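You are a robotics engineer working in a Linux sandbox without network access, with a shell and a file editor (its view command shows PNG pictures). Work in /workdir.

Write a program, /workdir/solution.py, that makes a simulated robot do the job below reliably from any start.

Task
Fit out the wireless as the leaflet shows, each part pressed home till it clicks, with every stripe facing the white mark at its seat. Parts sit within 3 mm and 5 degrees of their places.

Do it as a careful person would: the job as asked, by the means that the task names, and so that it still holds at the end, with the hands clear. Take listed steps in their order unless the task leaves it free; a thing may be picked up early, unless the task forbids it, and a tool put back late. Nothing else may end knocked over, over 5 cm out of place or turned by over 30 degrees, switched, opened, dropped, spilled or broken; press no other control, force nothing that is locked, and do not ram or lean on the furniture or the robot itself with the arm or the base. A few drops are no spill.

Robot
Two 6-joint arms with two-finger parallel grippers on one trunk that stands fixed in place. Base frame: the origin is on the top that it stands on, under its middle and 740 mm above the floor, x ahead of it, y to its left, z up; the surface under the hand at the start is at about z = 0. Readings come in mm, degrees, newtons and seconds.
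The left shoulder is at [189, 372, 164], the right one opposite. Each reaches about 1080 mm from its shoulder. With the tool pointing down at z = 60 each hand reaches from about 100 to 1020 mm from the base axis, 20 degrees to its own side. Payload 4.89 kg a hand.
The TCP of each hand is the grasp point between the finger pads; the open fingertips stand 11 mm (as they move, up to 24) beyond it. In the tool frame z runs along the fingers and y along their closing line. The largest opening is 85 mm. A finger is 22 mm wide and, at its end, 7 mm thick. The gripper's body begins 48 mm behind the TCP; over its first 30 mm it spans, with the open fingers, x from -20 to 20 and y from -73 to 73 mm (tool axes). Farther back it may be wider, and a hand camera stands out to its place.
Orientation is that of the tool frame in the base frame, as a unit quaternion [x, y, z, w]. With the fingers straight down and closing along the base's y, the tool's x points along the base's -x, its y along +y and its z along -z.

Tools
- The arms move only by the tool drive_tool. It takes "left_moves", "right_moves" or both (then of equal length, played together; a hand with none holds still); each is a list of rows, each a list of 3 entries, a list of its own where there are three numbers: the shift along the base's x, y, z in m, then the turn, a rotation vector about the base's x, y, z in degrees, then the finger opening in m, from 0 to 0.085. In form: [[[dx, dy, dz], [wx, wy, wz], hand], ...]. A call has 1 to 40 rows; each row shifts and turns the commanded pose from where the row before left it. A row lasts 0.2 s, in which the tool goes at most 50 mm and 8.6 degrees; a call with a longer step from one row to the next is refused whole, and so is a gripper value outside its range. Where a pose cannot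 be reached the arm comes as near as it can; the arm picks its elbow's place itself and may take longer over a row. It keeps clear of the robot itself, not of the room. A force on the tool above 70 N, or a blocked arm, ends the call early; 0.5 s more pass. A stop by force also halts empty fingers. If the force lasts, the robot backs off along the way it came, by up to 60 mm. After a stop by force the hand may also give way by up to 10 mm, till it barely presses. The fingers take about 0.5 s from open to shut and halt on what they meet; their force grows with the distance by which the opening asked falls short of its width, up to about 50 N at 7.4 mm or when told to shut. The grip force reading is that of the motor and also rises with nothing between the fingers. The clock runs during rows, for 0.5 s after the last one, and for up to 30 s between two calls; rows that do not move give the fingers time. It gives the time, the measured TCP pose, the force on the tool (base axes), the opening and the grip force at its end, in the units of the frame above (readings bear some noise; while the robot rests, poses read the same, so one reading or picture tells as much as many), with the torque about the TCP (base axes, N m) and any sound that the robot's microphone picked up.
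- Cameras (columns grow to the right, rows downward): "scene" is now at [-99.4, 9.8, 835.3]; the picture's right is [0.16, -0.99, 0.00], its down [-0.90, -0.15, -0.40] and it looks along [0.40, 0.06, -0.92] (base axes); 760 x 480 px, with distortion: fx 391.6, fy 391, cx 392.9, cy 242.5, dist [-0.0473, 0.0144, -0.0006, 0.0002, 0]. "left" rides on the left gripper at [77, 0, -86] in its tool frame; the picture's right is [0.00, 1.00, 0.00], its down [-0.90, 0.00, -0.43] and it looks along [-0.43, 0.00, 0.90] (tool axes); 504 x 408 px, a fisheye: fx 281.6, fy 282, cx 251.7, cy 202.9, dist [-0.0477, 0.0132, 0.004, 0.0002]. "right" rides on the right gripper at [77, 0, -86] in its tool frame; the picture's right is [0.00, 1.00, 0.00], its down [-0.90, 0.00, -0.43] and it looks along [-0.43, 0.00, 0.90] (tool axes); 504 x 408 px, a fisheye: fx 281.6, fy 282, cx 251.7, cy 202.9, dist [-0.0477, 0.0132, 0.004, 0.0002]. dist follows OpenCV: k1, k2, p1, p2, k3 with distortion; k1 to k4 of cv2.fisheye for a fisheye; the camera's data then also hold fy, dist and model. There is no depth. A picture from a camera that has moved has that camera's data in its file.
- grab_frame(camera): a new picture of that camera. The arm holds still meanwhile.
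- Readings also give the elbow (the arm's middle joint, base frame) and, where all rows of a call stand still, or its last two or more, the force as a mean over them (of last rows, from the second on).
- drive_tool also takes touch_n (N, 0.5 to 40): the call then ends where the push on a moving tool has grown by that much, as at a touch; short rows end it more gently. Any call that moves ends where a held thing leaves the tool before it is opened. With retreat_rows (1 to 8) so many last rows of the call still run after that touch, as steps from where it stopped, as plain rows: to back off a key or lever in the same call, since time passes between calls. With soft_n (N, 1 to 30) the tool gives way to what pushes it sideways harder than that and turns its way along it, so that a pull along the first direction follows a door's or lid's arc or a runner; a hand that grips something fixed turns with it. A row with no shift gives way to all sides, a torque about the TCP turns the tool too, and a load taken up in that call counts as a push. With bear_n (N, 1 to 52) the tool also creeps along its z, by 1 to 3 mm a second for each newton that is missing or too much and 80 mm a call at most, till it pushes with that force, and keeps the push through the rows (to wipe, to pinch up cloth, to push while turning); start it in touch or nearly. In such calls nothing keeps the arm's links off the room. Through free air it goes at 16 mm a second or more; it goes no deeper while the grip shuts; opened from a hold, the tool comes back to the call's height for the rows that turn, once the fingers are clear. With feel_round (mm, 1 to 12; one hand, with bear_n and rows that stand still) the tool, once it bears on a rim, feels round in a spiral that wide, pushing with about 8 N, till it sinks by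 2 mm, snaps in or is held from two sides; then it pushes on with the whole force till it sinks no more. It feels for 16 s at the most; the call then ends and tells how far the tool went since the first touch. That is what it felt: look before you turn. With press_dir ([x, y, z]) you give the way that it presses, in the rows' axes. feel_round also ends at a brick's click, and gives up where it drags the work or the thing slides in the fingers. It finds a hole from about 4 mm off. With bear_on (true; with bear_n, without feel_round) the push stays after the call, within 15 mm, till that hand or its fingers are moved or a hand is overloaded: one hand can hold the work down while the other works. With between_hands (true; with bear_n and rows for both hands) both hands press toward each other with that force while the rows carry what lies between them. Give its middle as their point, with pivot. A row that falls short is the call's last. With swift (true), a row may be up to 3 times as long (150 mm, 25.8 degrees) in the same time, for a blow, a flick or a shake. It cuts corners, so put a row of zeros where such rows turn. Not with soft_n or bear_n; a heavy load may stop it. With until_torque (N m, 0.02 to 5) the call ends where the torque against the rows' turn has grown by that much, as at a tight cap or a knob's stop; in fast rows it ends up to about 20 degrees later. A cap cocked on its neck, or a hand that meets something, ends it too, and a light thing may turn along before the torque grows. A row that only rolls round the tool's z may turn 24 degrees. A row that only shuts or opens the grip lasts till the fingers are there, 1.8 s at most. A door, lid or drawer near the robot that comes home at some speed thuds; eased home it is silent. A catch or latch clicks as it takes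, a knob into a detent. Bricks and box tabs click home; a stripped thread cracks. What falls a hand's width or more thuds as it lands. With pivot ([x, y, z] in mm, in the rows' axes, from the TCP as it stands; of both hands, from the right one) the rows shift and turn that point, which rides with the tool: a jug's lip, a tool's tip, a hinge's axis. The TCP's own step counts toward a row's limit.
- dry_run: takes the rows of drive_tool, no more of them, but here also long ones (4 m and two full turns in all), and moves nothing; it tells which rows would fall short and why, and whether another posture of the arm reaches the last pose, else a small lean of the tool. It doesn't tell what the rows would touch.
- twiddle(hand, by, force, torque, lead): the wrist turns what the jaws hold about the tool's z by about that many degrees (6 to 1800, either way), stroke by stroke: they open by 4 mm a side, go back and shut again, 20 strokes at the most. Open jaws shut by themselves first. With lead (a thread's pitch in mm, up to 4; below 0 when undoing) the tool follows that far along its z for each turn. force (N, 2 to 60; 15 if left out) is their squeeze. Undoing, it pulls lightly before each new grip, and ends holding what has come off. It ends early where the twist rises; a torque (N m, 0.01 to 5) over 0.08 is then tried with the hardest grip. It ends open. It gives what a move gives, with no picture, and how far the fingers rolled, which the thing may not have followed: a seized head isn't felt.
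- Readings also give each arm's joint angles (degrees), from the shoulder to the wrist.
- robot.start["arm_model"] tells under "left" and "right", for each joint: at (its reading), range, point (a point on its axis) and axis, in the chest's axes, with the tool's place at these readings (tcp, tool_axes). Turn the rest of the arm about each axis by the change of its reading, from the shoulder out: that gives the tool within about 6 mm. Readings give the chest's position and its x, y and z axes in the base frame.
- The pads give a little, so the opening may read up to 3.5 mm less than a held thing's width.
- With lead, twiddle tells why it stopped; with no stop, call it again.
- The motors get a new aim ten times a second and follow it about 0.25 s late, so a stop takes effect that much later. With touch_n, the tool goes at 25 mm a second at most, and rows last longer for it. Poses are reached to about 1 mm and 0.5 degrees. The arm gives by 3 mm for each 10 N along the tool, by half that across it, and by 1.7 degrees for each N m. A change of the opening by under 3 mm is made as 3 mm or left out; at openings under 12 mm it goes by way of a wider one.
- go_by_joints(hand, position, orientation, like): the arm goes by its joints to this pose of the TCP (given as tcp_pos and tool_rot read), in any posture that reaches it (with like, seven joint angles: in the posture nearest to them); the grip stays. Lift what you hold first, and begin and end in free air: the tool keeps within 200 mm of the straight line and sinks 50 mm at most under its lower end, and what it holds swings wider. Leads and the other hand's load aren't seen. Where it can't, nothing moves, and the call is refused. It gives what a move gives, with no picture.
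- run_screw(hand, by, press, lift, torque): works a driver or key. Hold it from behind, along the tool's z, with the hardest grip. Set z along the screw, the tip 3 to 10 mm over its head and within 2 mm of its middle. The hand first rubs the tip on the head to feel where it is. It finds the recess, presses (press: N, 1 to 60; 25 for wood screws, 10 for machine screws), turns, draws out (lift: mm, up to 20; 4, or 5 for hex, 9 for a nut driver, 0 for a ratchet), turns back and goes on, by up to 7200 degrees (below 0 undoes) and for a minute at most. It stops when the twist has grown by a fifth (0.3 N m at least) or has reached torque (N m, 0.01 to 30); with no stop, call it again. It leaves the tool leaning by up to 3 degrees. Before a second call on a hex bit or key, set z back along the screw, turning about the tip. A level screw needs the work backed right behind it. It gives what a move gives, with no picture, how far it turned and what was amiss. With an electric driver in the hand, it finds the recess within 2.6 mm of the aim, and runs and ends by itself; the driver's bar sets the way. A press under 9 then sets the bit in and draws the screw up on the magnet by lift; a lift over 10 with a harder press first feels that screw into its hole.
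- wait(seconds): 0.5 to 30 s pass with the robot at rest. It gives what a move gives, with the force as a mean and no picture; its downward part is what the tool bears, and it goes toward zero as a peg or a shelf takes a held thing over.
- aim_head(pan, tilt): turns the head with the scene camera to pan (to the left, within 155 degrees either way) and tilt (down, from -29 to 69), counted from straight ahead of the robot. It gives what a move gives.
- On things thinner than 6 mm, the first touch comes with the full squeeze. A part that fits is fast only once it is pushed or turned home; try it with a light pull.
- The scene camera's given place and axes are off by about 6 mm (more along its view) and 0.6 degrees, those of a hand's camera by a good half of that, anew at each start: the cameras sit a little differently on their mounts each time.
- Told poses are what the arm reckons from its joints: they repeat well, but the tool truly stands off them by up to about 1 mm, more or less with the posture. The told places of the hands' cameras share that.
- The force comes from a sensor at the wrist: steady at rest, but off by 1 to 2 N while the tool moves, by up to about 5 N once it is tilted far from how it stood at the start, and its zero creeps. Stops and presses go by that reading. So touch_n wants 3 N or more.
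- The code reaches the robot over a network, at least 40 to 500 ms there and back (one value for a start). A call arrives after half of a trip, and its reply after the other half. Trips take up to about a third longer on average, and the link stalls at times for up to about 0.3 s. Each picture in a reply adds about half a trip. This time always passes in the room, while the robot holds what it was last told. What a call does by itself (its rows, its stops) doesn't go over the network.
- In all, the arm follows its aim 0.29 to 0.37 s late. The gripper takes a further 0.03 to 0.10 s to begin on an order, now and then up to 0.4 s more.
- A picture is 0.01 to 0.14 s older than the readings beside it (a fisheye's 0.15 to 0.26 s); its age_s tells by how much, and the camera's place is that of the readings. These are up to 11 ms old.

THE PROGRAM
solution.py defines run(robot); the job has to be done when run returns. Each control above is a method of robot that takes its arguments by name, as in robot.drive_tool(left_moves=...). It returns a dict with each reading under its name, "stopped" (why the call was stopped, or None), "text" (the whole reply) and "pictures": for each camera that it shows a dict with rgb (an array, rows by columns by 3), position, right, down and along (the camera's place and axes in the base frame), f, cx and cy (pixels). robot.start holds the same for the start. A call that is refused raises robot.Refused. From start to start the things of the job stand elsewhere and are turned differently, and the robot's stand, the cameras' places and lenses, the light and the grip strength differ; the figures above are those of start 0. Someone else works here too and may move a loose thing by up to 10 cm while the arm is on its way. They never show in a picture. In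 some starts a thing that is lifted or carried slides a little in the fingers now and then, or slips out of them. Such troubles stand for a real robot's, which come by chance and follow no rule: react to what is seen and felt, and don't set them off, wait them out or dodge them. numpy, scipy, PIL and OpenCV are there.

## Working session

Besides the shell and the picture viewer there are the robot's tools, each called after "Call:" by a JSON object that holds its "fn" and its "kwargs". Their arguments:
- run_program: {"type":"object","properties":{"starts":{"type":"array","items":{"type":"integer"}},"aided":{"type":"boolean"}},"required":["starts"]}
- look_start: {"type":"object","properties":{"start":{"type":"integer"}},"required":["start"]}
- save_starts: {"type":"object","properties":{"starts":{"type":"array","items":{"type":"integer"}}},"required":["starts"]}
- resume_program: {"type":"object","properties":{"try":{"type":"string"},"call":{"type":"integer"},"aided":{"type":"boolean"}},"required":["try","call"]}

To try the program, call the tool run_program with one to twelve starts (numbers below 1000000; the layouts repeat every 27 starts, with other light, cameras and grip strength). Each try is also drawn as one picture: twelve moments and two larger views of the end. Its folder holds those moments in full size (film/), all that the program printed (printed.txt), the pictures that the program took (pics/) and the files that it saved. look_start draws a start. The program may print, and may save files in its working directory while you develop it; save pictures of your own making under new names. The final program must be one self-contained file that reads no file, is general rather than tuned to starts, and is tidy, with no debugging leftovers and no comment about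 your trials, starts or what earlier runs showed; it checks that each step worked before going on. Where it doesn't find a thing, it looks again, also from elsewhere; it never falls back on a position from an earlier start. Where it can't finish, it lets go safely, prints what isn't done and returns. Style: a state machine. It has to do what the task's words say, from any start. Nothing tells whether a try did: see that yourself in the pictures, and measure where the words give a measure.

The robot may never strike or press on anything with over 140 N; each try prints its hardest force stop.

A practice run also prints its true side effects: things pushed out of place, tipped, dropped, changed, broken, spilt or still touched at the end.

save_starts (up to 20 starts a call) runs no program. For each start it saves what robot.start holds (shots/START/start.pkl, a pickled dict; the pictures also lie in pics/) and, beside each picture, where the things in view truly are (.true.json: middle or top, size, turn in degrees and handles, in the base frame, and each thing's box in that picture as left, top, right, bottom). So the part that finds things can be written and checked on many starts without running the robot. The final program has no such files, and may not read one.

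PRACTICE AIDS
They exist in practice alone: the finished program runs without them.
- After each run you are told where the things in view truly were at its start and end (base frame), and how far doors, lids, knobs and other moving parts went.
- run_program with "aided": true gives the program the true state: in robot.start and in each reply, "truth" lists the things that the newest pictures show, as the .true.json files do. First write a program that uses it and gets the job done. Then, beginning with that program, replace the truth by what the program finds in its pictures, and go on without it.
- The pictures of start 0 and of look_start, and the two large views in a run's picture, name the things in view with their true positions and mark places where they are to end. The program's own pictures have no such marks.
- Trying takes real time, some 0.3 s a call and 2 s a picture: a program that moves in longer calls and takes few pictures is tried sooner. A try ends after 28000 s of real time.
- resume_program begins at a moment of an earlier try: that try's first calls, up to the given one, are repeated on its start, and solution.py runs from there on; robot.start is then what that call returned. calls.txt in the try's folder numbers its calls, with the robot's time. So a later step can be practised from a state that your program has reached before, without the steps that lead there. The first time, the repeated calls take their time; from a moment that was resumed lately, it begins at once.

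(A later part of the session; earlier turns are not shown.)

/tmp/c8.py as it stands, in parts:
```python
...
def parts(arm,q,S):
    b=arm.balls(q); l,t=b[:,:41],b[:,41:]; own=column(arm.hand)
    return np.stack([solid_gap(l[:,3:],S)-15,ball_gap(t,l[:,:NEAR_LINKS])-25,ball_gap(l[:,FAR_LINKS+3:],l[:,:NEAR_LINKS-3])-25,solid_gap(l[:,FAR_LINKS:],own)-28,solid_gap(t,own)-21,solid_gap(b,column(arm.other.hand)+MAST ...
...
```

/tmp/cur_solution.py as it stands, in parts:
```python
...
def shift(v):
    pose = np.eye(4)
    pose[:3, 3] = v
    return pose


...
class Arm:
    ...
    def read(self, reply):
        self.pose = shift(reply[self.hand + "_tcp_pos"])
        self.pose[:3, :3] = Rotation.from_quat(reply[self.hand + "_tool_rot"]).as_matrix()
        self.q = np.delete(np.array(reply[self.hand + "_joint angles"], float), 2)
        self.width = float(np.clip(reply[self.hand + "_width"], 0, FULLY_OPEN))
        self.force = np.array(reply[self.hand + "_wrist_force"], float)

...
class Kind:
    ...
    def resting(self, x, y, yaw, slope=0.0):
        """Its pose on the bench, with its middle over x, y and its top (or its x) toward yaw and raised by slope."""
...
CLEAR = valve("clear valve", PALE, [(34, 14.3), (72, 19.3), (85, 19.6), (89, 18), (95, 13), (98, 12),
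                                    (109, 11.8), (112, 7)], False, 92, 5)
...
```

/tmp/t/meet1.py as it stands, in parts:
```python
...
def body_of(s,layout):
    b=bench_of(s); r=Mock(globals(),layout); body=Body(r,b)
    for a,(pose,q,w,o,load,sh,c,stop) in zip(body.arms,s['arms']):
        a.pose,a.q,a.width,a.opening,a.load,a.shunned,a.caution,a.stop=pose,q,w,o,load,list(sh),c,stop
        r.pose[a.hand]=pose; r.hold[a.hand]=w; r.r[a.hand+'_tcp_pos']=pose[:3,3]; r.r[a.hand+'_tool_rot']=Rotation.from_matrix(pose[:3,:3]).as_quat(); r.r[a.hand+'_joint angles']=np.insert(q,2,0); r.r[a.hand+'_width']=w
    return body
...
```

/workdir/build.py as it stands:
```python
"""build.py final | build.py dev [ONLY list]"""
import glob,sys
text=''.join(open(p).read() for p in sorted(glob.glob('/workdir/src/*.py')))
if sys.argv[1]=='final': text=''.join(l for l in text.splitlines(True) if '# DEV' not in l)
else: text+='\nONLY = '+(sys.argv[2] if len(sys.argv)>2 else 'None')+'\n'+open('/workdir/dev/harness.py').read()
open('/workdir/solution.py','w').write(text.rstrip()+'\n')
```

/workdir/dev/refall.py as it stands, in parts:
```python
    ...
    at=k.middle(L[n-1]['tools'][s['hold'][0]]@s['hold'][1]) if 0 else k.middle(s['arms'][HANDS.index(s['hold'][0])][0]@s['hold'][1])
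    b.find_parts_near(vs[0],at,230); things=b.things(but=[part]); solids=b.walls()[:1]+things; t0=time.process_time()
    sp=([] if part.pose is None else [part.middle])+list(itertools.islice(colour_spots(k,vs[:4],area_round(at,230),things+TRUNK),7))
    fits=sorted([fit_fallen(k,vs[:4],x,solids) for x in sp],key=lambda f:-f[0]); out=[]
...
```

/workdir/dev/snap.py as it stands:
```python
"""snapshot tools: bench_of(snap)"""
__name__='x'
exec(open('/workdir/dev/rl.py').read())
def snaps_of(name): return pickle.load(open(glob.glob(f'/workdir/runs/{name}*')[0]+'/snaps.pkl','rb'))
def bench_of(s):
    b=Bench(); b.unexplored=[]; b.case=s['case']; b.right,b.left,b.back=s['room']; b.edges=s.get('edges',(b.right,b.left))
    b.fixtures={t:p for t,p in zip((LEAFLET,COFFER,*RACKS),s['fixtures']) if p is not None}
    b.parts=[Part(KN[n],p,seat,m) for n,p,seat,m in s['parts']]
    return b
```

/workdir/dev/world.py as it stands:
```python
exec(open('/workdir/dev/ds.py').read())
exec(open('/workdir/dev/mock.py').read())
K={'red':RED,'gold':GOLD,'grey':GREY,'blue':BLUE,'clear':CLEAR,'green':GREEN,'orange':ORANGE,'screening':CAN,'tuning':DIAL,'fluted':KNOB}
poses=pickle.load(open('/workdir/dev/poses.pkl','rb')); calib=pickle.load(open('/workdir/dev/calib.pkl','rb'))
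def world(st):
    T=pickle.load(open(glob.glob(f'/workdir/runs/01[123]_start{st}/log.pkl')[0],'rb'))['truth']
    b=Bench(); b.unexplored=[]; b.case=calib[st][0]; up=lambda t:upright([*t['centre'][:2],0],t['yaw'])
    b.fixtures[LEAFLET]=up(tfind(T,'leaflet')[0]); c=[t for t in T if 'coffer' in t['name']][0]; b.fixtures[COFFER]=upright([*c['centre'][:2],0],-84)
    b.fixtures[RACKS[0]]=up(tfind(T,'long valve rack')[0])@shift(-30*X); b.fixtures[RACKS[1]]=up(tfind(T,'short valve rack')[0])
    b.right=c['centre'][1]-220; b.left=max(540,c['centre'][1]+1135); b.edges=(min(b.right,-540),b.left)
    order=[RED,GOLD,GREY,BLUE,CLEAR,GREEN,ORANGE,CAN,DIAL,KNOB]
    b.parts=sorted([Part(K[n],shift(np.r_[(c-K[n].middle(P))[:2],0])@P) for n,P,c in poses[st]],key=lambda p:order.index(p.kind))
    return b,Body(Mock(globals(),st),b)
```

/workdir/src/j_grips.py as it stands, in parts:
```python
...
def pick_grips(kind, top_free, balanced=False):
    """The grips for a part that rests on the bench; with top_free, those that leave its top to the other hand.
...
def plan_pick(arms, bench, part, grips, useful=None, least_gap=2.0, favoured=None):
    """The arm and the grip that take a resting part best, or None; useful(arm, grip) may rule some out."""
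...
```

```bash
cd /workdir && python3 build.py dev && head -20 dev/ds.py && sed -i 's/things=b.things(but=\[part\]); solids=b.walls()\[:1\]+things/things=b.things(but=[part])+TRUNK; solids=b.walls()[:1]+things/; s/area_round(at,230),things+TRUNK)/area_round(at,230),things+b.beyond)/' dev/refall.py && (time python3 dev/refall.py 030 026) 2>&1 | tail -30
```

```text
import glob,pickle,sys,time,numpy as np,cv2
from PIL import Image
_src=''.join(open(p).read() for p in sorted(glob.glob('/workdir/src/*.py')))
open('/tmp/cur_solution.py','w').write(_src)
exec(compile(_src,'/tmp/cur_solution.py','exec'))
def load(start):
    d=pickle.load(open(glob.glob(f'/workdir/runs/01[123]_start{start}/log.pkl')[0],'rb'))
    cams={}; views=[]
    for v in d['views']:
        if v['hand'] not in cams: cams[v['hand']]=Camera(v['picture'],v['tool'])
        w=View(cams[v['hand']],v['picture'],v['balls'].astype(float)); w.tag=v['tag']; w.hand=v['hand']; w.truth=v['truth']; views.append(w)
    return views,d['truth']
def save(img,name='a'): Image.fromarray(np.clip(img,0,255).astype(np.uint8)).save(f'/workdir/v/{name}.png')
def tile(ims,cols):
    h=max(i.shape[0] for i in ims); w=max(i.shape[1] for i in ims); rows=(len(ims)+cols-1)//cols
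    o=np.zeros((rows*h,cols*w,3),np.uint8)
    for k,i in enumerate(ims):
        i=np.clip(i,0,255); i=i if i.ndim==3 else np.repeat(i[...,None],3,2)
        o[k//cols*h:k//cols*h+i.shape[0],k%cols*w:k%cols*w+i.shape[1]]=i
    return o
start59 38 gold v ['0.87 e2 tilt 89/91', '0.86 e2 tilt 89/91', '0.86 e2 tilt 89/91'] close 0.85 92 7s
start63 134 dial ['0.71 e2 tilt 3/0', '0.71 e2 tilt 2/0', '0.14 e40'] close 0.66 4 12s
start66 87 green  ['0.87 e1 tilt 97/93', '0.84 e1 tilt 103/93', '0.55 e14 tilt 101/93'] close 0.84 95 5s
start90 42 grey v ['0.67 e2 tilt 88/87', '0.66 e2 tilt 88/87', '0.63 e2 tilt 83/87'] close 0.7 86 12s
start92 30 gold v ['0.94 e1 tilt 89/91', '0.94 e1 tilt 90/91', '0.94 e1 tilt 89/91'] close 0.92 91 7s
start92 71 clear  ['0.72 e1 tilt 87/85', '0.60 e236', '0.53 e167'] close 0.68 88 11s
start92 150 clear  ['0.70 e1 tilt 88/85', '0.69 e264', '0.53 e172'] close 0.68 88 9s

real	1m7.039s
user	1m6.620s
sys	0m0.452s
```

```bash
cd /workdir && grep -n "cpu" runs/030_start92*/trace.txt | sed -n 40,110p; cat dev/mocktest.py
```

```text
91:[421s cpu32 #57] lower 
93:[430s cpu32 #58] align 
94:[431s cpu32 #58] centre_key 
102:[447s cpu32 #58] press 
108:[458s cpu32 #58] inspect 
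111:[466s cpu33 #59] plan_ahead 
112:[466s cpu33 #59] next_step blue valve
113:[466s cpu33 #59] approach 
114:[477s cpu34 #60] grasp 
116:[486s cpu34 #61] pass_to_top 
118:[507s cpu35 #63] measure 
124:[519s cpu36 #67] come_over_seat 
125:[528s cpu36 #68] lower 
127:[539s cpu36 #69] align 
128:[540s cpu36 #69] centre_key 
136:[557s cpu37 #69] press 
141:[567s cpu37 #69] inspect 
144:[570s cpu37 #70] plan_ahead 
145:[570s cpu37 #70] next_step clear valve
146:[570s cpu37 #70] approach 
147:[581s cpu38 #71] grasp 
150:[590s cpu38 #71] recover 
151:[592s cpu38 #71] approach 
152:[592s cpu38 #71] search 
156:[634s cpu48 #78] approach 
158:[634s cpu197 #78] recover 
159:[666s cpu197 #78] approach 
160:[666s cpu197 #78] search 
162:[723s cpu211 #91] approach 
164:[723s cpu362 #91] recover 
165:[754s cpu362 #91] approach 
166:[754s cpu362 #91] search 
168:[754s cpu362 #91] recover 
169:[756s cpu362 #91] approach 
170:[756s cpu362 #91] search 
173:[834s cpu377 #107] approach 
175:[834s cpu552 #107] recover 
176:[865s cpu553 #107] approach 
177:[865s cpu553 #107] search 
179:[865s cpu553 #107] recover 
180:[866s cpu553 #107] approach 
181:[866s cpu553 #107] search 
183:[902s cpu565 #118] approach 
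185:[902s cpu704 #118] recover 
186:[933s cpu704 #118] approach 
187:[933s cpu704 #118] search 
190:[1002s cpu716 #127] approach 
192:[1002s cpu829 #127] recover 
193:[1034s cpu829 #127] approach 
194:[1034s cpu829 #127] search 
198:[1141s cpu848 #149] approach 
199:[1155s cpu849 #150] grasp 
202:[1164s cpu849 #150] recover 
203:[1166s cpu849 #150] approach 
204:[1166s cpu849 #150] search 
206:[1183s cpu857 #154] approach 
208:[1183s cpu962 #154] recover 
209:[1214s cpu962 #154] approach 
210:[1214s cpu962 #154] search 
212:[1274s cpu974 #166] approach 
214:[1274s cpu1124 #166] recover 
215:[1305s cpu1124 #166] next_step green coil
216:[1305s cpu1124 #166] approach 
217:[1312s cpu1125 #167] grasp 
219:[1322s cpu1126 #168] pass_to_top 
222:[1332s cpu1126 #170] recover 
223:[1333s cpu1126 #170] find_in_hand 
225:[1345s cpu1127 #173] pass_to_top 
227:[1368s cpu1128 #175] measure 
233:[1383s cpu1129 #179] come_over_seat 
234:[1390s cpu1130 #180] lower 
import sys
_a=sys.argv[1:]; sys.argv=sys.argv[:1]
exec(open('/workdir/dev/world.py').read())
import collections
rng=np.random.default_rng(int(_a[1]) if len(_a)>1 else 0)
Bench.find_parts_near=lambda self,view,point,*a,**k:[p for p in self.loose_parts() if p.pose is not None]
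Hold.refit=lambda self,*a:rng.choice([1,0.5],p=[.9,.1])
best_fit=lambda k,s,g,*a:(1,g[0])
Part.shows_in=lambda *a:True
Job.centre_key=lambda self:None
Lookout.case_stayed=lambda *a:True
class V: pass
Body.look=lambda self,arm:(setattr(self.robot,'t',self.robot.t+1),V())[1]
mouth_darkness=lambda *a:rng.choice([0,1.])
_take=take
def take(body,arm,kind,grip,from_top):
    body.robot.hold[arm.hand]=grip.width-.4; return _take(body,arm,kind,grip,from_top)
def measure(body,hold):
    for r in present(body,hold.arm,hold.kind.hold-foot_height(hold.kind)-12,[150,180]): body.roll(hold.arm,r); body.look(hold.arm)
    if hold.kind.striped:
        body.roll(hold.arm,rng.uniform(-165,165))
        if not hold.stripe_known: hold.pose=hold.pose@turn(Z*rng.uniform(0,360)); hold.stripe_known=True
dial_turned=lambda views,pose:(pose,1)
fit_outline=lambda k,s,p,*a,**kw:(p,1)
stripe_off=lambda *a:0
shade_round=lambda v,p,a:np.zeros(len(a))
def lower(self): self.body.feel(self.hold.arm,self.over_seat(0),5); self.body.heard='snap'; self.free_force=np.zeros(3); return self.press
Job.lower=lower
import os
if os.environ.get('DBG'):
    _r=Body.route
    def route(self,arm,goal,mind):
        w=_r(self,arm,goal,mind)
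        if w is None:
            b=arm.balls(np.array([arm.q,goal])); S=self.bench.solids(); bb=arm.balls(joint_line(arm.q,goal,80)); __builtins__.print(np.round(arm.spare_room(bb,S)),np.round(solid_gap(bb[:,41:],S)),np.round(solid_gap(bb[:,3:41],S)),self.bench.right)
            __builtins__.print('noroute',arm.hand,mind,np.round(arm.q),np.round(goal),np.round(tool_poses(arm.hand,goal)[0,:3,3]),np.round(arm.spare_room(b,S)),np.round(solid_gap(b[:,41:],S)),np.round(ball_gap(b,arm.other.balls())),np.round(arm.other.q))
        return w
    Body.route=route
    _t=Body.travel
    def travel(self,arm,goal,*a,**k):
        try: return _t(self,arm,goal,*a,**k)
        except NoWay:
            q=joint_angles(arm.hand,goal); __builtins__.print('noway',arm.hand,np.round(q),np.round(ball_gap(arm.balls(q),arm.other.balls())),np.round(arm.other.q)); raise
    Body.travel=travel
cpu=collections.Counter(); cnt=collections.Counter(); sim=collections.Counter()
_p=print
for st in eval(_a[0]):
    b,body=world(st); job=Job(body.robot); job.bench,job.body=b,body; job.lookout=Lookout(body,b); msgs=[]
    for a in body.arms: b.make_room_for(a.balls()[0]); body.glide(a,shift(Z*(370-a.pose[2,3]))@a.pose)
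    state=job.plan_ahead; t0=time.process_time(); print=lambda *a:None
    while state:
        n=state.__name__; t=time.process_time(); s=body.robot.t
        if n in('pass_back','lay_down'): msgs.append(f'{job.step.kind.name}:{n}')
        if n=='search': msgs.append('SEARCH'); job.part.pose=keep; job.troubles+=3; state=job.approach; continue
        if job.part is not None and job.part.pose is not None: keep=job.part.pose
        try: state=state()
        except Trouble as e:
            msgs.append(f'{job.step.kind.name}:{n}:{e}'); job.troubles+=1
            job.stuck,job.trouble=state,e
            if isinstance(e,Lost): job.lose_part()
            state=job.finish if job.troubles>15 else job.recover
        cpu[n]+=time.process_time()-t; cnt[n]+=1; sim[n]+=body.robot.t-s
    print=_p; print(st,f't{body.robot.t:.0f} cpu{time.process_time()-t0:.0f}',[s.kind.name for s in STEPS if s not in job.done],[f'{m} x{c}' if c>1 else m for m,c in collections.Counter(msgs).items()],flush=True)
print({n:(cnt[n],round(cpu[n]/cnt[n],2),round(sim[n]/cnt[n],1)) for n in cnt})
```

```bash
cd /workdir && grep -n "SURELY\b.*=\|PLAINLY.*=\|FAINTLY.*=" src/*.py | head; cat > /tmp/t/ng.py <<'E'
__name__='lib'
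exec(open('/tmp/t/meet1.py').read().split("if __name__")[0])
S=snaps_of('030_start92')
for s in S: print(s['n'],s['why'])
s=[s for s in S if 'no grip' in s['why']][0]
body=body_of(s,92%27); b=body.bench; part=b.parts[s['part']]
print(part.pose)
import re
print([l for l in open(glob.glob('/workdir/runs/030_start92*')[0]+'/trace.txt') if 'fallen' in l])
E
python3 /tmp/t/ng.py
```

```text
src/h_parts.py:175:SURELY, PLAINLY, FAINTLY = 0.6, 0.53, 0.42  # scores of a part's fit to pictures
30 a part slipped out of the right hand
71 a part slipped out of the left hand
78 no grip on the clear valve
91 no grip on the clear valve
91 no place to go to can be reached
107 no grip on the clear valve
107 no place to go to can be reached
118 no grip on the clear valve
127 no grip on the clear valve
150 a part slipped out of the left hand
154 no grip on the clear valve
166 no grip on the clear valve
170 the green coil is not plainly seen in the hand
None
['fallen [320. 332.  16.] 0.94 -> [320. 332.  16.] 0.92 0\n', 'fallen [-7.  7. 35.] 0.76 -> [-5.  3. 24.] 0.69 10\n', 'fallen [-10.  -6.  36.] 0.73 -> [-23.  12.  29.] 0.61 30\n', 'fallen [  86. -167.   19.] 0.72 -> [  86. -167.   18.] 0.68 3\n', 'fallen [-2.  9. 33.] 0.92 -> [-7.  7. 32.] 0.9 33\n', 'fallen [  6. -12.  33.] 0.89 -> [-14.  -4.  32.] 0.76 20\n', 'fallen [  86. -168.   18.] 0.75 -> [  85. -167.   19.] 0.72 1\n', 'fallen [-10.  -0.  27.] 0.81 -> [-45.  12.  33.] 0.91 20\n', 'fallen [24.  7. 19.] 0.71 -> [ 0.  5. 23.] 0.71 10\n', 'fallen [  79. -141.   43.] 0.65 -> [  76. -141.   38.] 0.48 31\n', 'fallen [  86. -168.   20.] 0.79 -> [  86. -167.   18.] 0.68 3\n', 'fallen [ 9. 42. 53.] 0.74 -> [-17.   4.  31.] 0.56 25\n', 'fallen [ 549. -261.   85.] 0.62 -> [ 547. -249.   82.] 0.35 9\n', 'fallen [ 1.  3. 35.] 0.73 -> [-11.   2.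  23.] 0.84 14\n', 'fallen [-6.  4. 32.] 0.83 -> [-7.  3. 29.] 0.92 30\n']
```

```bash
cd /workdir && cat src/i_bench.py
```

```text
# ---------------------------------------------------------------- the bench

WHOLE_BENCH, WITHIN_REACH = (-45, 790, -900, 900), (-45, 700, -900, 900)
WORLD = np.eye(4)
RACK_TOP = 22.0
BACK_BESIDE = 490.0  # how far ahead the arms may go beside the bench, where nothing is known of the room


def rack(count):
    """A rack with so many holes; its frame stands at one of the middle ones."""
    holes = (np.arange(count) - 1) * 60.0
    inside, rims, spare = (np.concatenate([ring(radius, 6, (x, 0)) for x in xs]) for radius, xs in
                           ((6, holes), (15, holes), (4, [holes[0] - 60, holes[-1] + 60])))
    top = border(count * 30 - 8, 20) + [holes.mean(), 0]
    pattern = [(inside, DARK, 1.0), (rims, DARK, -0.8), (spare, DARK, -0.2), (top, "rack", 0.2), (top, WOODEN, 0.1)]
    return Fixture(pattern, RACK_TOP, np.arange(0, 180, 4.0),
                   lambda pose: [box(pose, [holes.mean(), 0, RACK_TOP / 2], [count * 60 - 5, 50, RACK_TOP])])


def leaflet_solids(pose):
    board = pose @ shift([0, -96, 0]) @ turn(X * -27)
    return [box(board, [0, 48, 150], [424, 100, 300]), box(pose, [0, 0, 0], [424, 196, 12])]


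@dataclass(eq=False)
class Fixture:
    """A thing on the bench that is to be left alone."""
    pattern: list
    height: float  # at which it is mapped
    yaws: np.ndarray
    solids: callable


LEAFLET = Fixture([(patch((-200, 200), (-90, -50), 13), PALE + " black", 0.3),
                   (patch((-205, 205), (-93, -93), 10), PALE, 0.5), (patch((-205, 205), (-108, -102), 6), PALE, -0.5),
                   (np.concatenate([patch((x, x), (-92, -72)) for x in (-204, 204)]), PALE, 0.3),
                   (np.concatenate([patch((x, x), (-92, -72)) for x in (-222, 222)]), WOODEN, 0.3)],
                  2.0, np.arange(-130, -49, 4.0), leaflet_solids)
COFFER = Fixture([(patch((-62, 62), (-37, 37), 12), "red brown", 1.0), (border(80, 55), "red", -0.6)],
                 55.0, np.arange(0, 180, 10.0), lambda pose: [box(pose, [0, 0, 35], [160, 110, 70])])
RACKS = [rack(4), rack(3)]
FIXTURES = [[LEAFLET], [COFFER], RACKS]


def case_solids(pose):
    return ([box(pose, [0, 0, PLATE / 2], [318, 188, PLATE])]
            + [cylinder(pose @ shift([x, y, 0]), PLATE, SOCKET_TOP, 19) for x, y in SOCKETS]
            + [cylinder(pose @ shift([x, y, 0]), PLATE, 66, 5) for x, y in SHAFTS])


@dataclass(eq=False)
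class Part:
    kind: Kind
    pose: np.ndarray = None  # where it was last seen to rest; None while it is held or lost
    seat: np.ndarray = None  # its pose in the case's frame, once it is seated
    mouth_known: bool = False  # whether the foot of a can's pose is surely its open end

    @property
    def middle(self):
        return self.kind.middle(self.pose)

    @property
    def mouth_unknown(self):
        return self.kind is CAN and not self.mouth_known

    @property
    def toppled(self):
        return self.pose is not None and self.kind.askew(self.pose) > 40

    @property
    def astray(self):
        """Whether it has toppled, or rests on some other thing."""
        if self.pose is None:
            return False
        usual = self.kind.resting(*self.kind.place_of(self.pose))
        return self.kind.askew(self.pose) > 15 or self.middle[2] > self.kind.middle(usual)[2] + 5

    def distance(self, point):
        return 150.0 if self.pose is None else np.linalg.norm(self.middle - point)

    def seen_at(self, pose):
        self.mouth_known &= self.distance(self.kind.middle(pose)) < 25
        turned = self.mouth_known and pose[:3, 2] @ self.pose[:3, 2] < 0
        self.pose = self.kind.end_for_end(pose) if turned else pose

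    def shows_in(self, view, least=FAINTLY):
        """Whether the view shows it where it was last seen."""
        return fit_and_score(self.kind, [(view, WORLD)], self.pose, (2, 2, 2, 3, 3))[0] > least


class Bench:
    """What is known of the bench and the things on it."""

    def __init__(self):
        self.right, self.left, self.back = -540.0, 540.0, 680.0
        self.edges = (self.right, self.left)
        self.unexplored = [box(WORLD, [670, 0, 135], [400, 3000, 270]), box(WORLD, [0, 0, 0], [3000, 3000, 140])]
        self.case, self.fixtures, self.parts, self.beyond = None, {}, [], []

    def make_room_for(self, balls):
        """Widens the room so that it holds these balls, which are known to stand free."""
        low, high = bounds(balls)
        self.right, self.left = min(self.right, low[1] - 16), max(self.left, high[1] + 16)
        self.back = max(self.back, high[0] + 16)

    def tall_things(self):
        """The boxes that may hide a part."""
        case = [] if self.case is None else case_solids(self.case)[:1]
        return case + [thing.solids(pose)[0] for thing, pose in self.fixtures.items() if thing not in RACKS]

    def things(self, but=()):
        solids = [] if self.case is None else case_solids(self.case)
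        for thing, pose in self.fixtures.items():
            solids += thing.solids(pose)
        for part in self.parts:
            pose = part.pose if part.seat is None else self.case @ part.seat
            if pose is not None and part not in but:
                solids += part.kind.solids(pose)
        return solids

    def walls(self):
        """The bench's top first, then the bounds of the room."""
        centres = [[0, 0, -2000], [0, self.right - 2000, 0], [0, self.left + 2000, 0], [self.back + 2000, 0, 0]]
        centres += [[BACK_BESIDE + 2000, edge + 2000 * np.sign(edge), 0] for edge in self.edges]
        return [box(WORLD, centre, [4000] * 3) for centre in centres]

    def solids(self, but=()):
        return self.walls() + self.unexplored + self.things(but)

    def find_edges(self, chart):
        """Widens the room to the sides as far as the chart shows the wooden top."""
        front = (chart.cells[0, :, 0] > 150) & (chart.cells[0, :, 0] < 520)
        seen = chart.seen[:, front].sum(1)
        wooden = chart.layer("wood rack")[:, front].sum(1) / np.maximum(seen, 1)
        gain = np.cumsum(np.where(seen > 10, wooden - 0.45, -0.2))
        ys = chart.cells[:, 0, 1]
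        right, left = ys[np.argmin(np.where(ys < 0, gain, np.inf))], ys[np.argmax(np.where(ys > 0, gain, -np.inf))]
        self.edges = (min(self.edges[0], right + 10), max(self.edges[1], left - 10))
        self.right, self.left = min(self.right, self.edges[0]), max(self.left, self.edges[1])
        self.beyond = [box(WORLD, [0, y, 0], [4000, 2000, 1000]) for y in (right - 985, left + 985)]

    def find_fixtures(self, views, things):
        """Finds the things in their order; the racks, which look alike, in the order that fits both best."""
        self.fixtures = {}
        for alike in things:
            chart = Map(views, alike[0].height, WHOLE_BENCH, 4, self.tall_things())
            if alike == [LEAFLET]:
                self.find_edges(chart)
            else:
                chart.erase(self.things() + self.beyond, 1.0)
            tries = [list(locate(copy.deepcopy(chart), order)) for order in itertools.permutations(alike)]
            for _, thing, pose in max(tries, key=lambda found: sum(each[0] for each in found)):
                self.fixtures[thing] = pose

    def find_parts(self, views, area, wanted, blank=()):
        """Sets the poses of those of the wanted parts that the views show, the plainest first, and returns them."""
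        wanted, found = [part for part in wanted if not part.astray], []
        chart = Map(views, 18.0, area, 2.5, self.tall_things())
        chart.erase(self.things(but=wanted) + TRUNK + self.beyond + list(blank), 1.0)

        def look_for(kind):
            hints = [part.pose for part in wanted if part.kind is kind and part.pose is not None]
            return search(kind, chart, views, hints)

        best = {kind: look_for(kind) for kind in {part.kind for part in wanted}}
        while wanted:
            kind = max(best, key=lambda kind: best[kind][0] * (1.0 if kind.lies else 0.6))
            score, pose = best.pop(kind)
            middle = kind.middle(pose)
            part = min((part for part in wanted if part.kind is kind), key=lambda part: part.distance(middle))
            wanted.remove(part)
            if score > (0.7 if part.distance(middle) < 25 or part.pose is None else 0.95):
                part.seen_at(pose)
                found.append(part)
                chart.erase([cylinder(pose, 0, kind.length, kind.radius)], 3.0)
            for other in {part.kind for part in wanted}:
                if other is kind or np.linalg.norm(other.middle(best[other][1]) - middle) < 75:
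                    best[other] = look_for(other)
        return found

    def loose_parts(self):
        return [part for part in self.parts if part.seat is None]

    def find_parts_near(self, view, point, reach=150.0, blank=()):
        wanted = [part for part in self.loose_parts() if part.distance(point) <= reach]
        wanted = [part for part in wanted if part.pose is None or part.distance(point) < 5 or view.shows(part.middle)]
        strays = [part for part in wanted if part.astray and part.shows_in(view)]
        return strays + self.find_parts([view], area_round(point, reach), wanted, blank)


def area_round(point, reach):
    return point[0] - reach, min(point[0] + reach, WITHIN_REACH[1]), point[1] - reach, point[1] + reach


def locate(chart, things):
    """The score, the thing and its pose for each of the things that the chart shows; each is then erased from it."""
    for thing in things:
        score, (x, y, yaw) = chart.best(thing.pattern, 8 if thing in RACKS else 12, thing.yaws)
        if score > 0.5:
            pose = upright([x, y, 0], yaw)
            chart.erase(thing.solids(pose), 1.0)
            yield score, thing, pose


def search(kind, chart, views, hints):
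    """The best score for this kind of part, by its colours and its outline, and the pose that has it.

    The hints are poses at which such a part was seen before.
    """
    def judge(guess, trust, colour_score=None):
        near = best_views(views, transform(guess, [0 * Z, Z * kind.length]), 2)
        pose, share = fit_resting(kind, near, guess)
        if colour_score is None:
            colour_score = chart.scores(kind.pattern, np.array([kind.place_of(pose)]))[0]
        score = colour_score + trust * share * (colour_score > 0.15)
        if kind in (GREY, CLEAR) and shows_anode(near[0], pose) != (kind is CLEAR):
            score -= 0.5
        if kind is KNOB:
            score -= 1 - share  # a rack's hole has its colour, but not its outline
        if kind is DIAL:
            pose, contrast = dial_turned(near[0], pose)
            score += min(contrast, 0.4) - 0.15
        return score, pose

    yaws = np.arange(0, 360, 12.0) if kind.lies or kind.striped else np.array([0, 15.0])
    fits, tried = [judge(hint, 0.8) for hint in hints], []
    while len(tried) < 3:
        score, place = chart.best(kind.pattern, 7, yaws, but=tried)
        fits.append(judge(kind.resting(*place), 0.5, score) if score > 0.3 else (score, kind.resting(*place)))
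        tried.append(place)
        if score + 0.4 < max(fit[0] for fit in fits) or score < 0.45:
            break
    return max(fits, key=lambda fit: fit[0])


def best_views(views, points, count):
    """The views that show the points best: from near by and from above."""
    def flaw(view):
        sight = view.eye - points.mean(0)
        return np.linalg.norm(sight) + 4 * angle_between(sight, Z) + 1000 * np.mean(~view.shows(points))

    return sorted(views, key=flaw)[:count]
```

```bash
cd /workdir && cat >> /tmp/t/ng.py <<'E'
part.pose=shift([-5,3,0])@CLEAR.resting(0,0,30)
for gap in (2.0,-1.5,-5.0):
    t=time.process_time(); r=plan_pick(body.arms,b,part,pick_grips(CLEAR,False),least_gap=gap); print(gap,r and r[0].hand,time.process_time()-t)
t=time.process_time(); r=plan_pick(body.arms,b,part,pick_grips(CLEAR,True)); print(r and r[0].hand,time.process_time()-t)
for xy in ([86,-167],[60,-100],[20,-150],[0,250],[100,0],[690,500]):
  for yaw in (0,90):
    part.pose=CLEAR.resting(*xy,yaw); o=[]
    for top,gap in ((True,2.0),(False,2.0),(False,-1.5),(False,-5.0)):
        t=time.process_time(); r=plan_pick(body.arms,b,part,pick_grips(CLEAR,top),least_gap=gap); o.append((r and r[0].hand,round(time.process_time()-t,1)))
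    print(xy,yaw,o)
E
python3 /tmp/t/ng.py | tail -16
```

```text
2.0 None 4.662239355
-1.5 None 4.332442014
-5.0 None 4.210841144
None 3.046354512999999
[86, -167] 0 [('left', 0.1), ('left', 0.1), ('left', 0.1), ('left', 0.1)]
[86, -167] 90 [('left', 0.1), ('left', 0.1), ('left', 0.1), ('left', 0.1)]
[60, -100] 0 [('left', 0.3), ('left', 0.1), ('left', 0.1), ('left', 0.1)]
[60, -100] 90 [('left', 0.1), ('left', 0.1), ('left', 0.1), ('left', 0.1)]
[20, -150] 0 [('right', 0.1), ('left', 0.1), ('left', 0.1), ('left', 0.1)]
[20, -150] 90 [('left', 0.1), ('left', 0.1), ('left', 0.1), ('left', 0.1)]
[0, 250] 0 [('right', 0.1), ('right', 0.1), ('right', 0.1), ('right', 0.1)]
[0, 250] 90 [('right', 0.1), ('right', 0.1), ('right', 0.1), ('right', 0.1)]
[100, 0] 0 [('left', 0.2), ('left', 0.1), ('left', 0.1), ('left', 0.1)]
[100, 0] 90 [('left', 0.2), ('left', 0.7), ('left', 0.7), ('left', 0.6)]
[690, 500] 0 [(None, 0.7), (None, 1.0), (None, 1.1), (None, 1.0)]
[690, 500] 90 [(None, 1.0), (None, 1.3), (None, 1.0), (None, 1.0)]
```

```bash
cd /workdir && time python3 dev/mocktest.py "range(0,27,3)" 5 2>&1 | tail -12
```

```text
0 t857 cpu27 [] ['grey valve:pass_to_top:the grey valve is not plainly seen in the hand']
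3 t837 cpu28 [] []
6 t850 cpu30 [] ['green coil:pass_to_top:the green coil is not plainly seen in the hand']
9 t843 cpu29 [] ['gold valve:pass_to_top:the gold valve is not plainly seen in the hand', 'can:pass_to_top:the can is not plainly seen in the hand']
12 t866 cpu32 [] ['gold valve:pass_back']
15 t797 cpu29 [] []
18 t839 cpu29 [] ['clear valve:pass_to_top:the clear valve is not plainly seen in the hand', 'orange coil:pass_to_top:the orange coil is not plainly seen in the hand', 'can:pass_to_top:the can is not plainly seen in the hand']
21 t815 cpu23 [] ['green coil:pass_back']
24 t871 cpu39 [] ['red valve:lay_down', 'orange coil:pass_to_top:the orange coil is not plainly seen in the hand']
{'plan_ahead': (117, 0.01, 0.0), 'next_step': (117, 0.0, 0.0), 'approach': (109, 0.7, 9.8), 'grasp': (109, 0.26, 8.3), 'pass_to_top': (91, 0.43, 19.1), 'measure': (83, 0.39, 17.1), 'come_over_seat': (110, 0.4, 7.2), 'lower': (108, 0.0, 2.0), 'press': (108, 0.0, 4.2), 'inspect': (108, 0.28, 5.9), 'recover': (8, 0.01, 1.2), 'find_in_hand': (15, 0.63, 15.7), 'finish': (9, 0.07, 3.8), 'pass_back': (2, 0.73, 15.7), 'lay_down': (1, 0.09, 8.6)}
real	3m39.718s
user	4m26.029s
sys	0m0.392s
```

```bash
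cd /workdir && python3 build.py dev && ls dev/force.py 2>/dev/null
```

```text
(no output)
```

Call:
{"fn": "run_program", "kwargs": {"starts": [92,98,99,100,101,102,103,104], "aided": true}}

```text
start 92: the program ran to its end; ended at 1594 s after 782 calls; force stops 0; side effects: none; picture: runs/031_start92/film.png
truly, at the start (base frame, mm): wireless case middle [342.0, -163.0, 33.0], turned -86.0 degrees; red valve middle [183.0, -130.0, 15.0], turned -16.0 degrees; gold valve middle [239.0, 325.0, 15.0], turned 110.0 degrees; grey valve middle [179.0, 149.0, 18.0], turned -166.0 degrees; clear valve middle [59.0, -208.0, 19.0], turned 175.0 degrees; blue valve middle [434.0, -577.0, 17.0], turned -108.0 degrees; green coil middle [82.0, 249.0, 15.0], turned 96.0 degrees; screening can middle [468.0, 236.0, 22.0], turned 22.0 degrees; orange coil middle [410.0, -431.0, 15.0], turned -139.0 degrees; screening can middle [257.0, -616.0, 22.0], turned 144.0 degrees; fluted knob middle [368.0, 103.0, 9.0], turned 11.0 degrees; fluted knob middle [104.0, -304.0, 9.0], turned 101.0 degrees; tuning dial middle [346.0, -658.0, 11.0], turned -17.0 degrees; wireless leaflet middle [633.0, -178.0, 133.0], turned -90.0 degrees; short valve rack middle [266.0, -465.0, 11.0], turned -90.0 degrees; coffer lid middle [646.0, -625.0, 59.0], turned to -0.0 degrees (shut 0.0, open 100.0)
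truly, at the end (base frame, mm): wireless case middle [341.0, -164.0, 33.0], turned -85.0 degrees; red valve middle [383.0, -40.0, 97.0], turned -86.0 degrees; gold valve middle [388.0, -100.0, 101.0], turned -85.0 degrees; grey valve middle [393.0, -160.0, 104.0], turned -85.0 degrees; clear valve middle [398.0, -220.0, 107.0], turned -86.0 degrees; blue valve middle [402.0, -279.0, 102.0], turned -85.0 degrees; screening can middle [292.0, -47.0, 88.0], turned -16.0 degrees; screening can middle [311.0, -287.0, 88.0], turned 85.0 degrees; fluted knob middle [291.0, -108.0, 63.0], turned -63.0 degrees; fluted knob middle [301.0, -227.0, 63.0], turned 158.0 degrees; tuning dial middle [301.0, -167.0, 65.0], turned -84.0 degrees; wireless leaflet middle [633.0, -178.0, 133.0], turned -90.0 degrees; short valve rack middle [266.0, -465.0, 11.0], turned -90.0 degrees
truly, parts that move: coffer lid turns from 0 (shut) to 100 (open) degrees: -0 at the start, -0 to -0 on the way, -0 at the end
end 1593.8 cpu 84 MB 230

start 98: the program ran to its end; ended at 1339 s after 612 calls; force stops 0; side effects: none; picture: runs/031_start98/film.png
truly, at the start (base frame, mm): wireless case middle [336.0, -65.0, 33.0], turned -90.0 degrees; red valve middle [130.0, 17.0, 15.0], turned -104.0 degrees; gold valve middle [491.0, 96.0, 15.0], turned 36.0 degrees; grey valve middle [442.0, 281.0, 18.0], turned -84.0 degrees; clear valve middle [467.0, -489.0, 19.0], turned -105.0 degrees; blue valve middle [498.0, -56.0, 17.0], turned 21.0 degrees; green coil middle [141.0, -48.0, 16.0], turned 25.0 degrees; screening can middle [133.0, 156.0, 22.0], turned -118.0 degrees; orange coil middle [505.0, -368.0, 15.0], turned 162.0 degrees; screening can middle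 [377.0, -295.0, 22.0], turned 31.0 degrees; fluted knob middle [397.0, 181.0, 9.0], turned -97.0 degrees; fluted knob middle [214.0, -486.0, 9.0], turned 10.0 degrees; tuning dial middle [106.0, -246.0, 11.0], turned 155.0 degrees; wireless leaflet middle [625.0, -65.0, 133.0], turned -90.0 degrees; short valve rack middle [266.0, -365.0, 11.0], turned -90.0 degrees; coffer lid middle [645.0, -525.0, 59.0], turned to -0.0 degrees (shut 0.0, open 100.0)
truly, at the end (base frame, mm): wireless case middle [336.0, -65.0, 33.0], turned -90.0 degrees; red valve middle [388.0, 55.0, 97.0], turned -90.0 degrees; gold valve middle [388.0, -5.0, 101.0], turned -90.0 degrees; grey valve middle [388.0, -65.0, 104.0], turned -90.0 degrees; clear valve middle [388.0, -125.0, 107.0], turned -91.0 degrees; blue valve middle [388.0, -185.0, 102.0], turned -90.0 degrees; screening can middle [296.0, 55.0, 88.0], turned -60.0 degrees; screening can middle [296.0, -185.0, 88.0], turned -30.0 degrees; fluted knob middle [291.0, -5.0, 63.0], turned -112.0 degrees; fluted knob middle [291.0, -125.0, 63.0], turned -116.0 degrees; tuning dial middle [296.0, -65.0, 65.0], turned -90.0 degrees; short valve rack middle [266.0, -365.0, 11.0], turned -90.0 degrees; wireless leaflet middle [625.0, -65.0, 133.0], turned -90.0 degrees
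truly, parts that move: coffer lid turns from 0 (shut) to 100 (open) degrees: -0 at the start, -0 to -0 on the way, -0 at the end
end 1338.8 cpu 58 MB 240

start 99: the program ran to its end; ended at 1148 s after 572 calls; force stops 0; side effects: none; picture: runs/031_start99/film.png
truly, at the start (base frame, mm): wireless case middle [261.0, -31.0, 33.0], turned 9.0 degrees; red valve middle [444.0, 117.0, 15.0], turned -138.0 degrees; gold valve middle [414.0, 367.0, 15.0], turned 143.0 degrees; grey valve middle [463.0, 226.0, 18.0], turned 28.0 degrees; clear valve middle [338.0, -197.0, 19.0], turned 28.0 degrees; blue valve middle [477.0, -472.0, 17.0], turned -169.0 degrees; green coil middle [115.0, 151.0, 15.0], turned 8.0 degrees; screening can middle [376.0, 229.0, 22.0], turned 179.0 degrees; orange coil middle [136.0, -238.0, 15.0], turned -141.0 degrees; screening can middle [456.0, -243.0, 22.0], turned -111.0 degrees; fluted knob middle [454.0, 291.0, 9.0], turned -35.0 degrees; fluted knob middle [409.0, -369.0, 9.0], turned -28.0 degrees; tuning dial middle [548.0, -304.0, 11.0], turned 46.0 degrees; wireless leaflet middle [618.0, 38.0, 133.0], turned -94.0 degrees; coffer lid middle [645.0, -475.0, 59.0], turned to -0.0 degrees (shut 0.0, open 100.0); spares coffer middle [646.0, -475.0, 28.0], turned -84.0 degrees
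truly, at the end (base frame, mm): wireless case middle [261.0, -31.0, 33.0], turned 9.0 degrees; red valve middle [134.0, 1.0, 97.0], turned 11.0 degrees; gold valve middle [193.0, 11.0, 101.0], turned 9.0 degrees; grey valve middle [252.0, 20.0, 104.0], turned 10.0 degrees; clear valve middle [312.0, 30.0, 107.0], turned 9.0 degrees; blue valve middle [371.0, 40.0, 102.0], turned 9.0 degrees; screening can middle [386.0, -51.0, 88.0], turned -1.0 degrees; screening can middle [149.0, -90.0, 88.0], turned 139.0 degrees; fluted knob middle [327.0, -65.0, 63.0], turned -22.0 degrees; fluted knob middle [209.0, -85.0, 63.0], turned 24.0 degrees; tuning dial middle [267.0, -70.0, 65.0], turned 11.0 degrees; wireless leaflet middle [618.0, 38.0, 133.0], turned -94.0 degrees
truly, parts that move: coffer lid turns from 0 (shut) to 100 (open) degrees: -0 at the start, -0 to -0 on the way, -0 at the end
end 1147.9 cpu 56 MB 245

start 100: the program ran to its end; ended at 1225 s after 588 calls; force stops 0; side effects: none; picture: runs/031_start100/film.png
truly, at the start (base frame, mm): wireless case middle [336.0, -65.0, 33.0], turned -90.0 degrees; red valve middle [469.0, 29.0, 15.0], turned -45.0 degrees; gold valve middle [174.0, -95.0, 15.0], turned 141.0 degrees; grey valve middle [188.0, 167.0, 18.0], turned 74.0 degrees; clear valve middle [285.0, -499.0, 19.0], turned 0.0 degrees; blue valve middle [473.0, -158.0, 17.0], turned -147.0 degrees; green coil middle [465.0, 195.0, 15.0], turned 7.0 degrees; screening can middle [359.0, 164.0, 22.0], turned -30.0 degrees; orange coil middle [160.0, -253.0, 15.0], turned -118.0 degrees; screening can middle [474.0, -54.0, 22.0], turned -9.0 degrees; fluted knob middle [407.0, 356.0, 9.0], turned 154.0 degrees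; fluted knob middle [102.0, -96.0, 9.0], turned 150.0 degrees; tuning dial middle [446.0, -274.0, 11.0], turned -40.0 degrees; coffer lid middle [645.0, -525.0, 59.0], turned to -0.0 degrees (shut 0.0, open 100.0); wireless leaflet middle [629.0, -58.0, 133.0], turned -91.0 degrees; spares coffer middle [646.0, -525.0, 28.0], turned -84.0 degrees
truly, at the end (base frame, mm): wireless case middle [335.0, -65.0, 33.0], turned -90.0 degrees; red valve middle [388.0, 55.0, 97.0], turned -90.0 degrees; gold valve middle [388.0, -5.0, 101.0], turned -90.0 degrees; grey valve middle [387.0, -65.0, 104.0], turned -90.0 degrees; clear valve middle [387.0, -125.0, 107.0], turned -90.0 degrees; blue valve middle [387.0, -185.0, 102.0], turned -90.0 degrees; screening can middle [296.0, 55.0, 88.0], turned -170.0 degrees; screening can middle [295.0, -185.0, 88.0], turned -10.0 degrees; fluted knob middle [290.0, -125.0, 63.0], turned 166.0 degrees; fluted knob middle [291.0, -5.0, 63.0], turned 179.0 degrees; tuning dial middle [295.0, -65.0, 65.0], turned -90.0 degrees; short valve rack middle [266.0, -365.0, 11.0], turned -90.0 degrees
truly, parts that move: coffer lid turns from 0 (shut) to 100 (open) degrees: -0 at the start, -0 to -0 on the way, -0 at the end
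end 1224.7 cpu 56 MB 252

start 101: the program ran to its end; ended at 1211 s after 602 calls; force stops 0; side effects: none; picture: runs/031_start101/film.png
truly, at the start (base frame, mm): wireless case middle [347.0, -155.0, 33.0], turned -87.0 degrees; red valve middle [160.0, 272.0, 15.0], turned -72.0 degrees; gold valve middle [173.0, -35.0, 15.0], turned -125.0 degrees; grey valve middle [182.0, 144.0, 18.0], turned 143.0 degrees; clear valve middle [382.0, -553.0, 19.0], turned 17.0 degrees; blue valve middle [324.0, -378.0, 17.0], turned 19.0 degrees; green coil middle [185.0, -226.0, 15.0], turned -150.0 degrees; screening can middle [205.0, 321.0, 22.0], turned -40.0 degrees; orange coil middle [499.0, -458.0, 15.0], turned -38.0 degrees; screening can middle [419.0, -453.0, 22.0], turned 65.0 degrees; fluted knob middle [176.0, 65.0, 9.0], turned -110.0 degrees; fluted knob middle [212.0, -622.0, 9.0], turned 128.0 degrees; tuning dial middle [416.0, -375.0, 11.0], turned -177.0 degrees; wireless leaflet middle [579.0, -128.0, 133.0], turned -86.0 degrees; long valve rack middle [266.0, 150.0, 11.0], turned -90.0 degrees
truly, at the end (base frame, mm): wireless case middle [347.0, -156.0, 33.0], turned -87.0 degrees; red valve middle [392.0, -33.0, 97.0], turned -86.0 degrees; gold valve middle [395.0, -93.0, 101.0], turned -87.0 degrees; grey valve middle [399.0, -152.0, 104.0], turned -87.0 degrees; clear valve middle [403.0, -212.0, 107.0], turned -86.0 degrees; blue valve middle [406.0, -272.0, 102.0], turned -87.0 degrees; screening can middle [300.0, -38.0, 88.0], turned -8.0 degrees; screening can middle [314.0, -278.0, 88.0], turned -36.0 degrees; fluted knob middle [299.0, -98.0, 63.0], turned -83.0 degrees; fluted knob middle [306.0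, -218.0, 63.0], turned 71.0 degrees; tuning dial middle [307.0, -158.0, 65.0], turned -85.0 degrees; wireless leaflet middle [579.0, -128.0, 133.0], turned -86.0 degrees; short valve rack middle [266.0, -465.0, 11.0], turned -90.0 degrees
truly, parts that move: coffer lid turns from 0 (shut) to 100 (open) degrees: -0 at the start, -0 to -0 on the way, -0 at the end
end 1211.1 cpu 62 MB 232

start 102: the program ran to its end; ended at 1270 s after 621 calls; force stops 0; side effects: none; picture: runs/031_start102/film.png
truly, at the start (base frame, mm): wireless case middle [346.0, -28.0, 33.0], turned 88.0 degrees; red valve middle [331.0, 407.0, 15.0], turned 11.0 degrees; gold valve middle [441.0, 238.0, 15.0], turned -98.0 degrees; grey valve middle [199.0, 390.0, 18.0], turned -157.0 degrees; clear valve middle [371.0, -285.0, 19.0], turned 173.0 degrees; blue valve middle [190.0, -75.0, 17.0], turned 164.0 degrees; green coil middle [482.0, 111.0, 15.0], turned 170.0 degrees; screening can middle [134.0, 138.0, 22.0], turned 0.0 degrees; orange coil middle [125.0, -184.0, 15.0], turned -119.0 degrees; screening can middle [495.0, -282.0, 22.0], turned 128.0 degrees; fluted knob middle [419.0, 319.0, 9.0], turned 153.0 degrees; fluted knob middle [490.0, -56.0, 9.0], turned -58.0 degrees; tuning dial middle [401.0, -467.0, 11.0], turned -29.0 degrees; coffer lid middle [645.0, -475.0, 59.0], turned to -0.0 degrees (shut 0.0, open 100.0); wireless leaflet middle [630.0, -8.0, 133.0], turned -90.0 degrees; spares coffer middle [646.0, -475.0, 28.0], turned -84.0 degrees
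truly, at the end (base frame, mm): wireless case middle [346.0, -28.0, 33.0], turned 88.0 degrees; red valve middle [291.0, -147.0, 97.0], turned 89.0 degrees; gold valve middle [292.0, -87.0, 101.0], turned 88.0 degrees; grey valve middle [294.0, -27.0, 104.0], turned 88.0 degrees; clear valve middle [296.0, 33.0, 107.0], turned 88.0 degrees; blue valve middle [297.0, 93.0, 102.0], turned 89.0 degrees; screening can middle [389.0, 91.0, 88.0], turned 8.0 degrees; orange coil middle [389.0, 91.0, 84.0], turned 88.0 degrees; screening can middle [382.0, -149.0, 88.0], turned 118.0 degrees; fluted knob middle [393.0, 31.0, 63.0], turned 141.0 degrees; fluted knob middle [389.0, -89.0, 63.0], turned -80.0 degrees; tuning dial middle [386.0, -29.0, 65.0], turned 90.0 degrees; wireless leaflet middle [630.0, -8.0, 133.0], turned -90.0 degrees; long valve rack middle [266.0, 300.0, 11.0], turned -90.0 degrees
truly, parts that move: coffer lid turns from 0 (shut) to 100 (open) degrees: -0 at the start, -0 to -0 on the way, -0 at the end
end 1269.8 cpu 58 MB 247

start 103: the program ran to its end; ended at 1159 s after 580 calls; force stops 0; side effects: none; picture: runs/031_start103/film.png
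truly, at the start (base frame, mm): wireless case middle [316.0, 80.0, 33.0], turned -175.0 degrees; red valve middle [486.0, 280.0, 15.0], turned 43.0 degrees; gold valve middle [247.0, 526.0, 15.0], turned -160.0 degrees; grey valve middle [344.0, 273.0, 18.0], turned -6.0 degrees; clear valve middle [451.0, -179.0, 19.0], turned 147.0 degrees; blue valve middle [259.0, -397.0, 17.0], turned -57.0 degrees; green coil middle [428.0, 310.0, 15.0], turned 179.0 degrees; screening can middle [81.0, 156.0, 22.0], turned 123.0 degrees; orange coil middle [374.0, -225.0, 15.0], turned 49.0 degrees; screening can middle [308.0, -87.0, 22.0], turned -146.0 degrees; fluted knob middle [355.0, 357.0, 9.0], turned 96.0 degrees; fluted knob middle [369.0, -306.0, 9.0], turned 7.0 degrees; tuning dial middle [493.0, -293.0, 11.0], turned 0.0 degrees; wireless leaflet middle [625.0, 35.0, 133.0], turned -90.0 degrees; coffer lid middle [645.0, -425.0, 59.0], turned to -0.0 degrees (shut 0.0, open 100.0); spares coffer middle [646.0, -425.0, 28.0], turned -84.0 degrees
truly, at the end (base frame, mm): wireless case middle [316.0, 80.0, 33.0], turned -175.0 degrees; red valve middle [440.0, 39.0, 97.0], turned -175.0 degrees; gold valve middle [381.0, 33.0, 101.0], turned -176.0 degrees; grey valve middle [321.0, 28.0, 104.0], turned -174.0 degrees; clear valve middle [261.0, 23.0, 107.0], turned -176.0 degrees; blue valve middle [201.0, 18.0, 102.0], turned -175.0 degrees; screening can middle [193.0, 109.0, 88.0], turned -6.0 degrees; orange coil middle [193.0, 109.0, 84.0], turned -175.0 degrees; screening can middle [432.0, 130.0, 88.0], turned 15.0 degrees; fluted knob middle [372.0, 130.0, 63.0], turned 100.0 degrees; fluted knob middle [253.0, 119.0, 63.0], turned 70.0 degrees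; tuning dial middle [313.0, 120.0, 65.0], turned -174.0 degrees; wireless leaflet middle [625.0, 35.0, 133.0], turned -90.0 degrees; long valve rack middle [266.0, 350.0, 11.0], turned -90.0 degrees
truly, parts that move: coffer lid turns from 0 (shut) to 100 (open) degrees: -0 at the start, -0 to -0 on the way, -0 at the end
end 1159.5 cpu 59 MB 242

start 104: the program ran to its end; ended at 1186 s after 586 calls; force stops 0; side effects: none; picture: runs/031_start104/film.png
truly, at the start (base frame, mm): wireless case middle [254.0, 33.0, 33.0], turned -180.0 degrees; red valve middle [461.0, 174.0, 15.0], turned -73.0 degrees; gold valve middle [217.0, 397.0, 15.0], turned 28.0 degrees; grey valve middle [337.0, 394.0, 18.0], turned 14.0 degrees; clear valve middle [138.0, -212.0, 19.0], turned 29.0 degrees; blue valve middle [240.0, -160.0, 17.0], turned 73.0 degrees; green coil middle [206.0, 225.0, 15.0], turned 75.0 degrees; screening can middle [437.0, 388.0, 22.0], turned 179.0 degrees; orange coil middle [481.0, -278.0, 15.0], turned 97.0 degrees; screening can middle [367.0, -222.0, 22.0], turned 0.0 degrees; fluted knob middle [557.0, 243.0, 9.0], turned -110.0 degrees; fluted knob middle [471.0, -120.0, 9.0], turned 82.0 degrees; tuning dial middle [451.0, -210.0, 11.0], turned -92.0 degrees; wireless leaflet middle [625.0, -15.0, 133.0], turned -90.0 degrees; coffer lid middle [645.0, -475.0, 59.0], turned to -0.0 degrees (shut 0.0, open 100.0); long valve rack middle [309.0, 283.0, 11.0], turned -72.0 degrees
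truly, at the end (base frame, mm): wireless case middle [254.0, 34.0, 33.0], turned -180.0 degrees; red valve middle [374.0, -18.0, 97.0], turned -180.0 degrees; gold valve middle [314.0, -18.0, 101.0], turned 180.0 degrees; grey valve middle [254.0, -18.0, 104.0], turned -179.0 degrees; clear valve middle [194.0, -18.0, 107.0], turned -179.0 degrees; blue valve middle [134.0, -18.0, 102.0], turned -179.0 degrees; screening can middle [134.0, 74.0, 88.0], turned -80.0 degrees; screening can middle [374.0, 74.0, 88.0], turned 179.0 degrees; fluted knob middle [194.0, 79.0, 63.0], turned 174.0 degrees; fluted knob middle [314.0, 79.0, 63.0], turned 107.0 degrees; tuning dial middle [254.0, 74.0, 65.0], turned 180.0 degrees; wireless leaflet middle [625.0, -15.0, 133.0], turned -90.0 degrees; long valve rack middle [309.0, 283.0, 11.0], turned -72.0 degrees
truly, parts that move: coffer lid turns from 0 (shut) to 100 (open) degrees: -0 at the start, -0 to -0 on the way, -0 at the end
end 1185.5 cpu 58 MB 247
```

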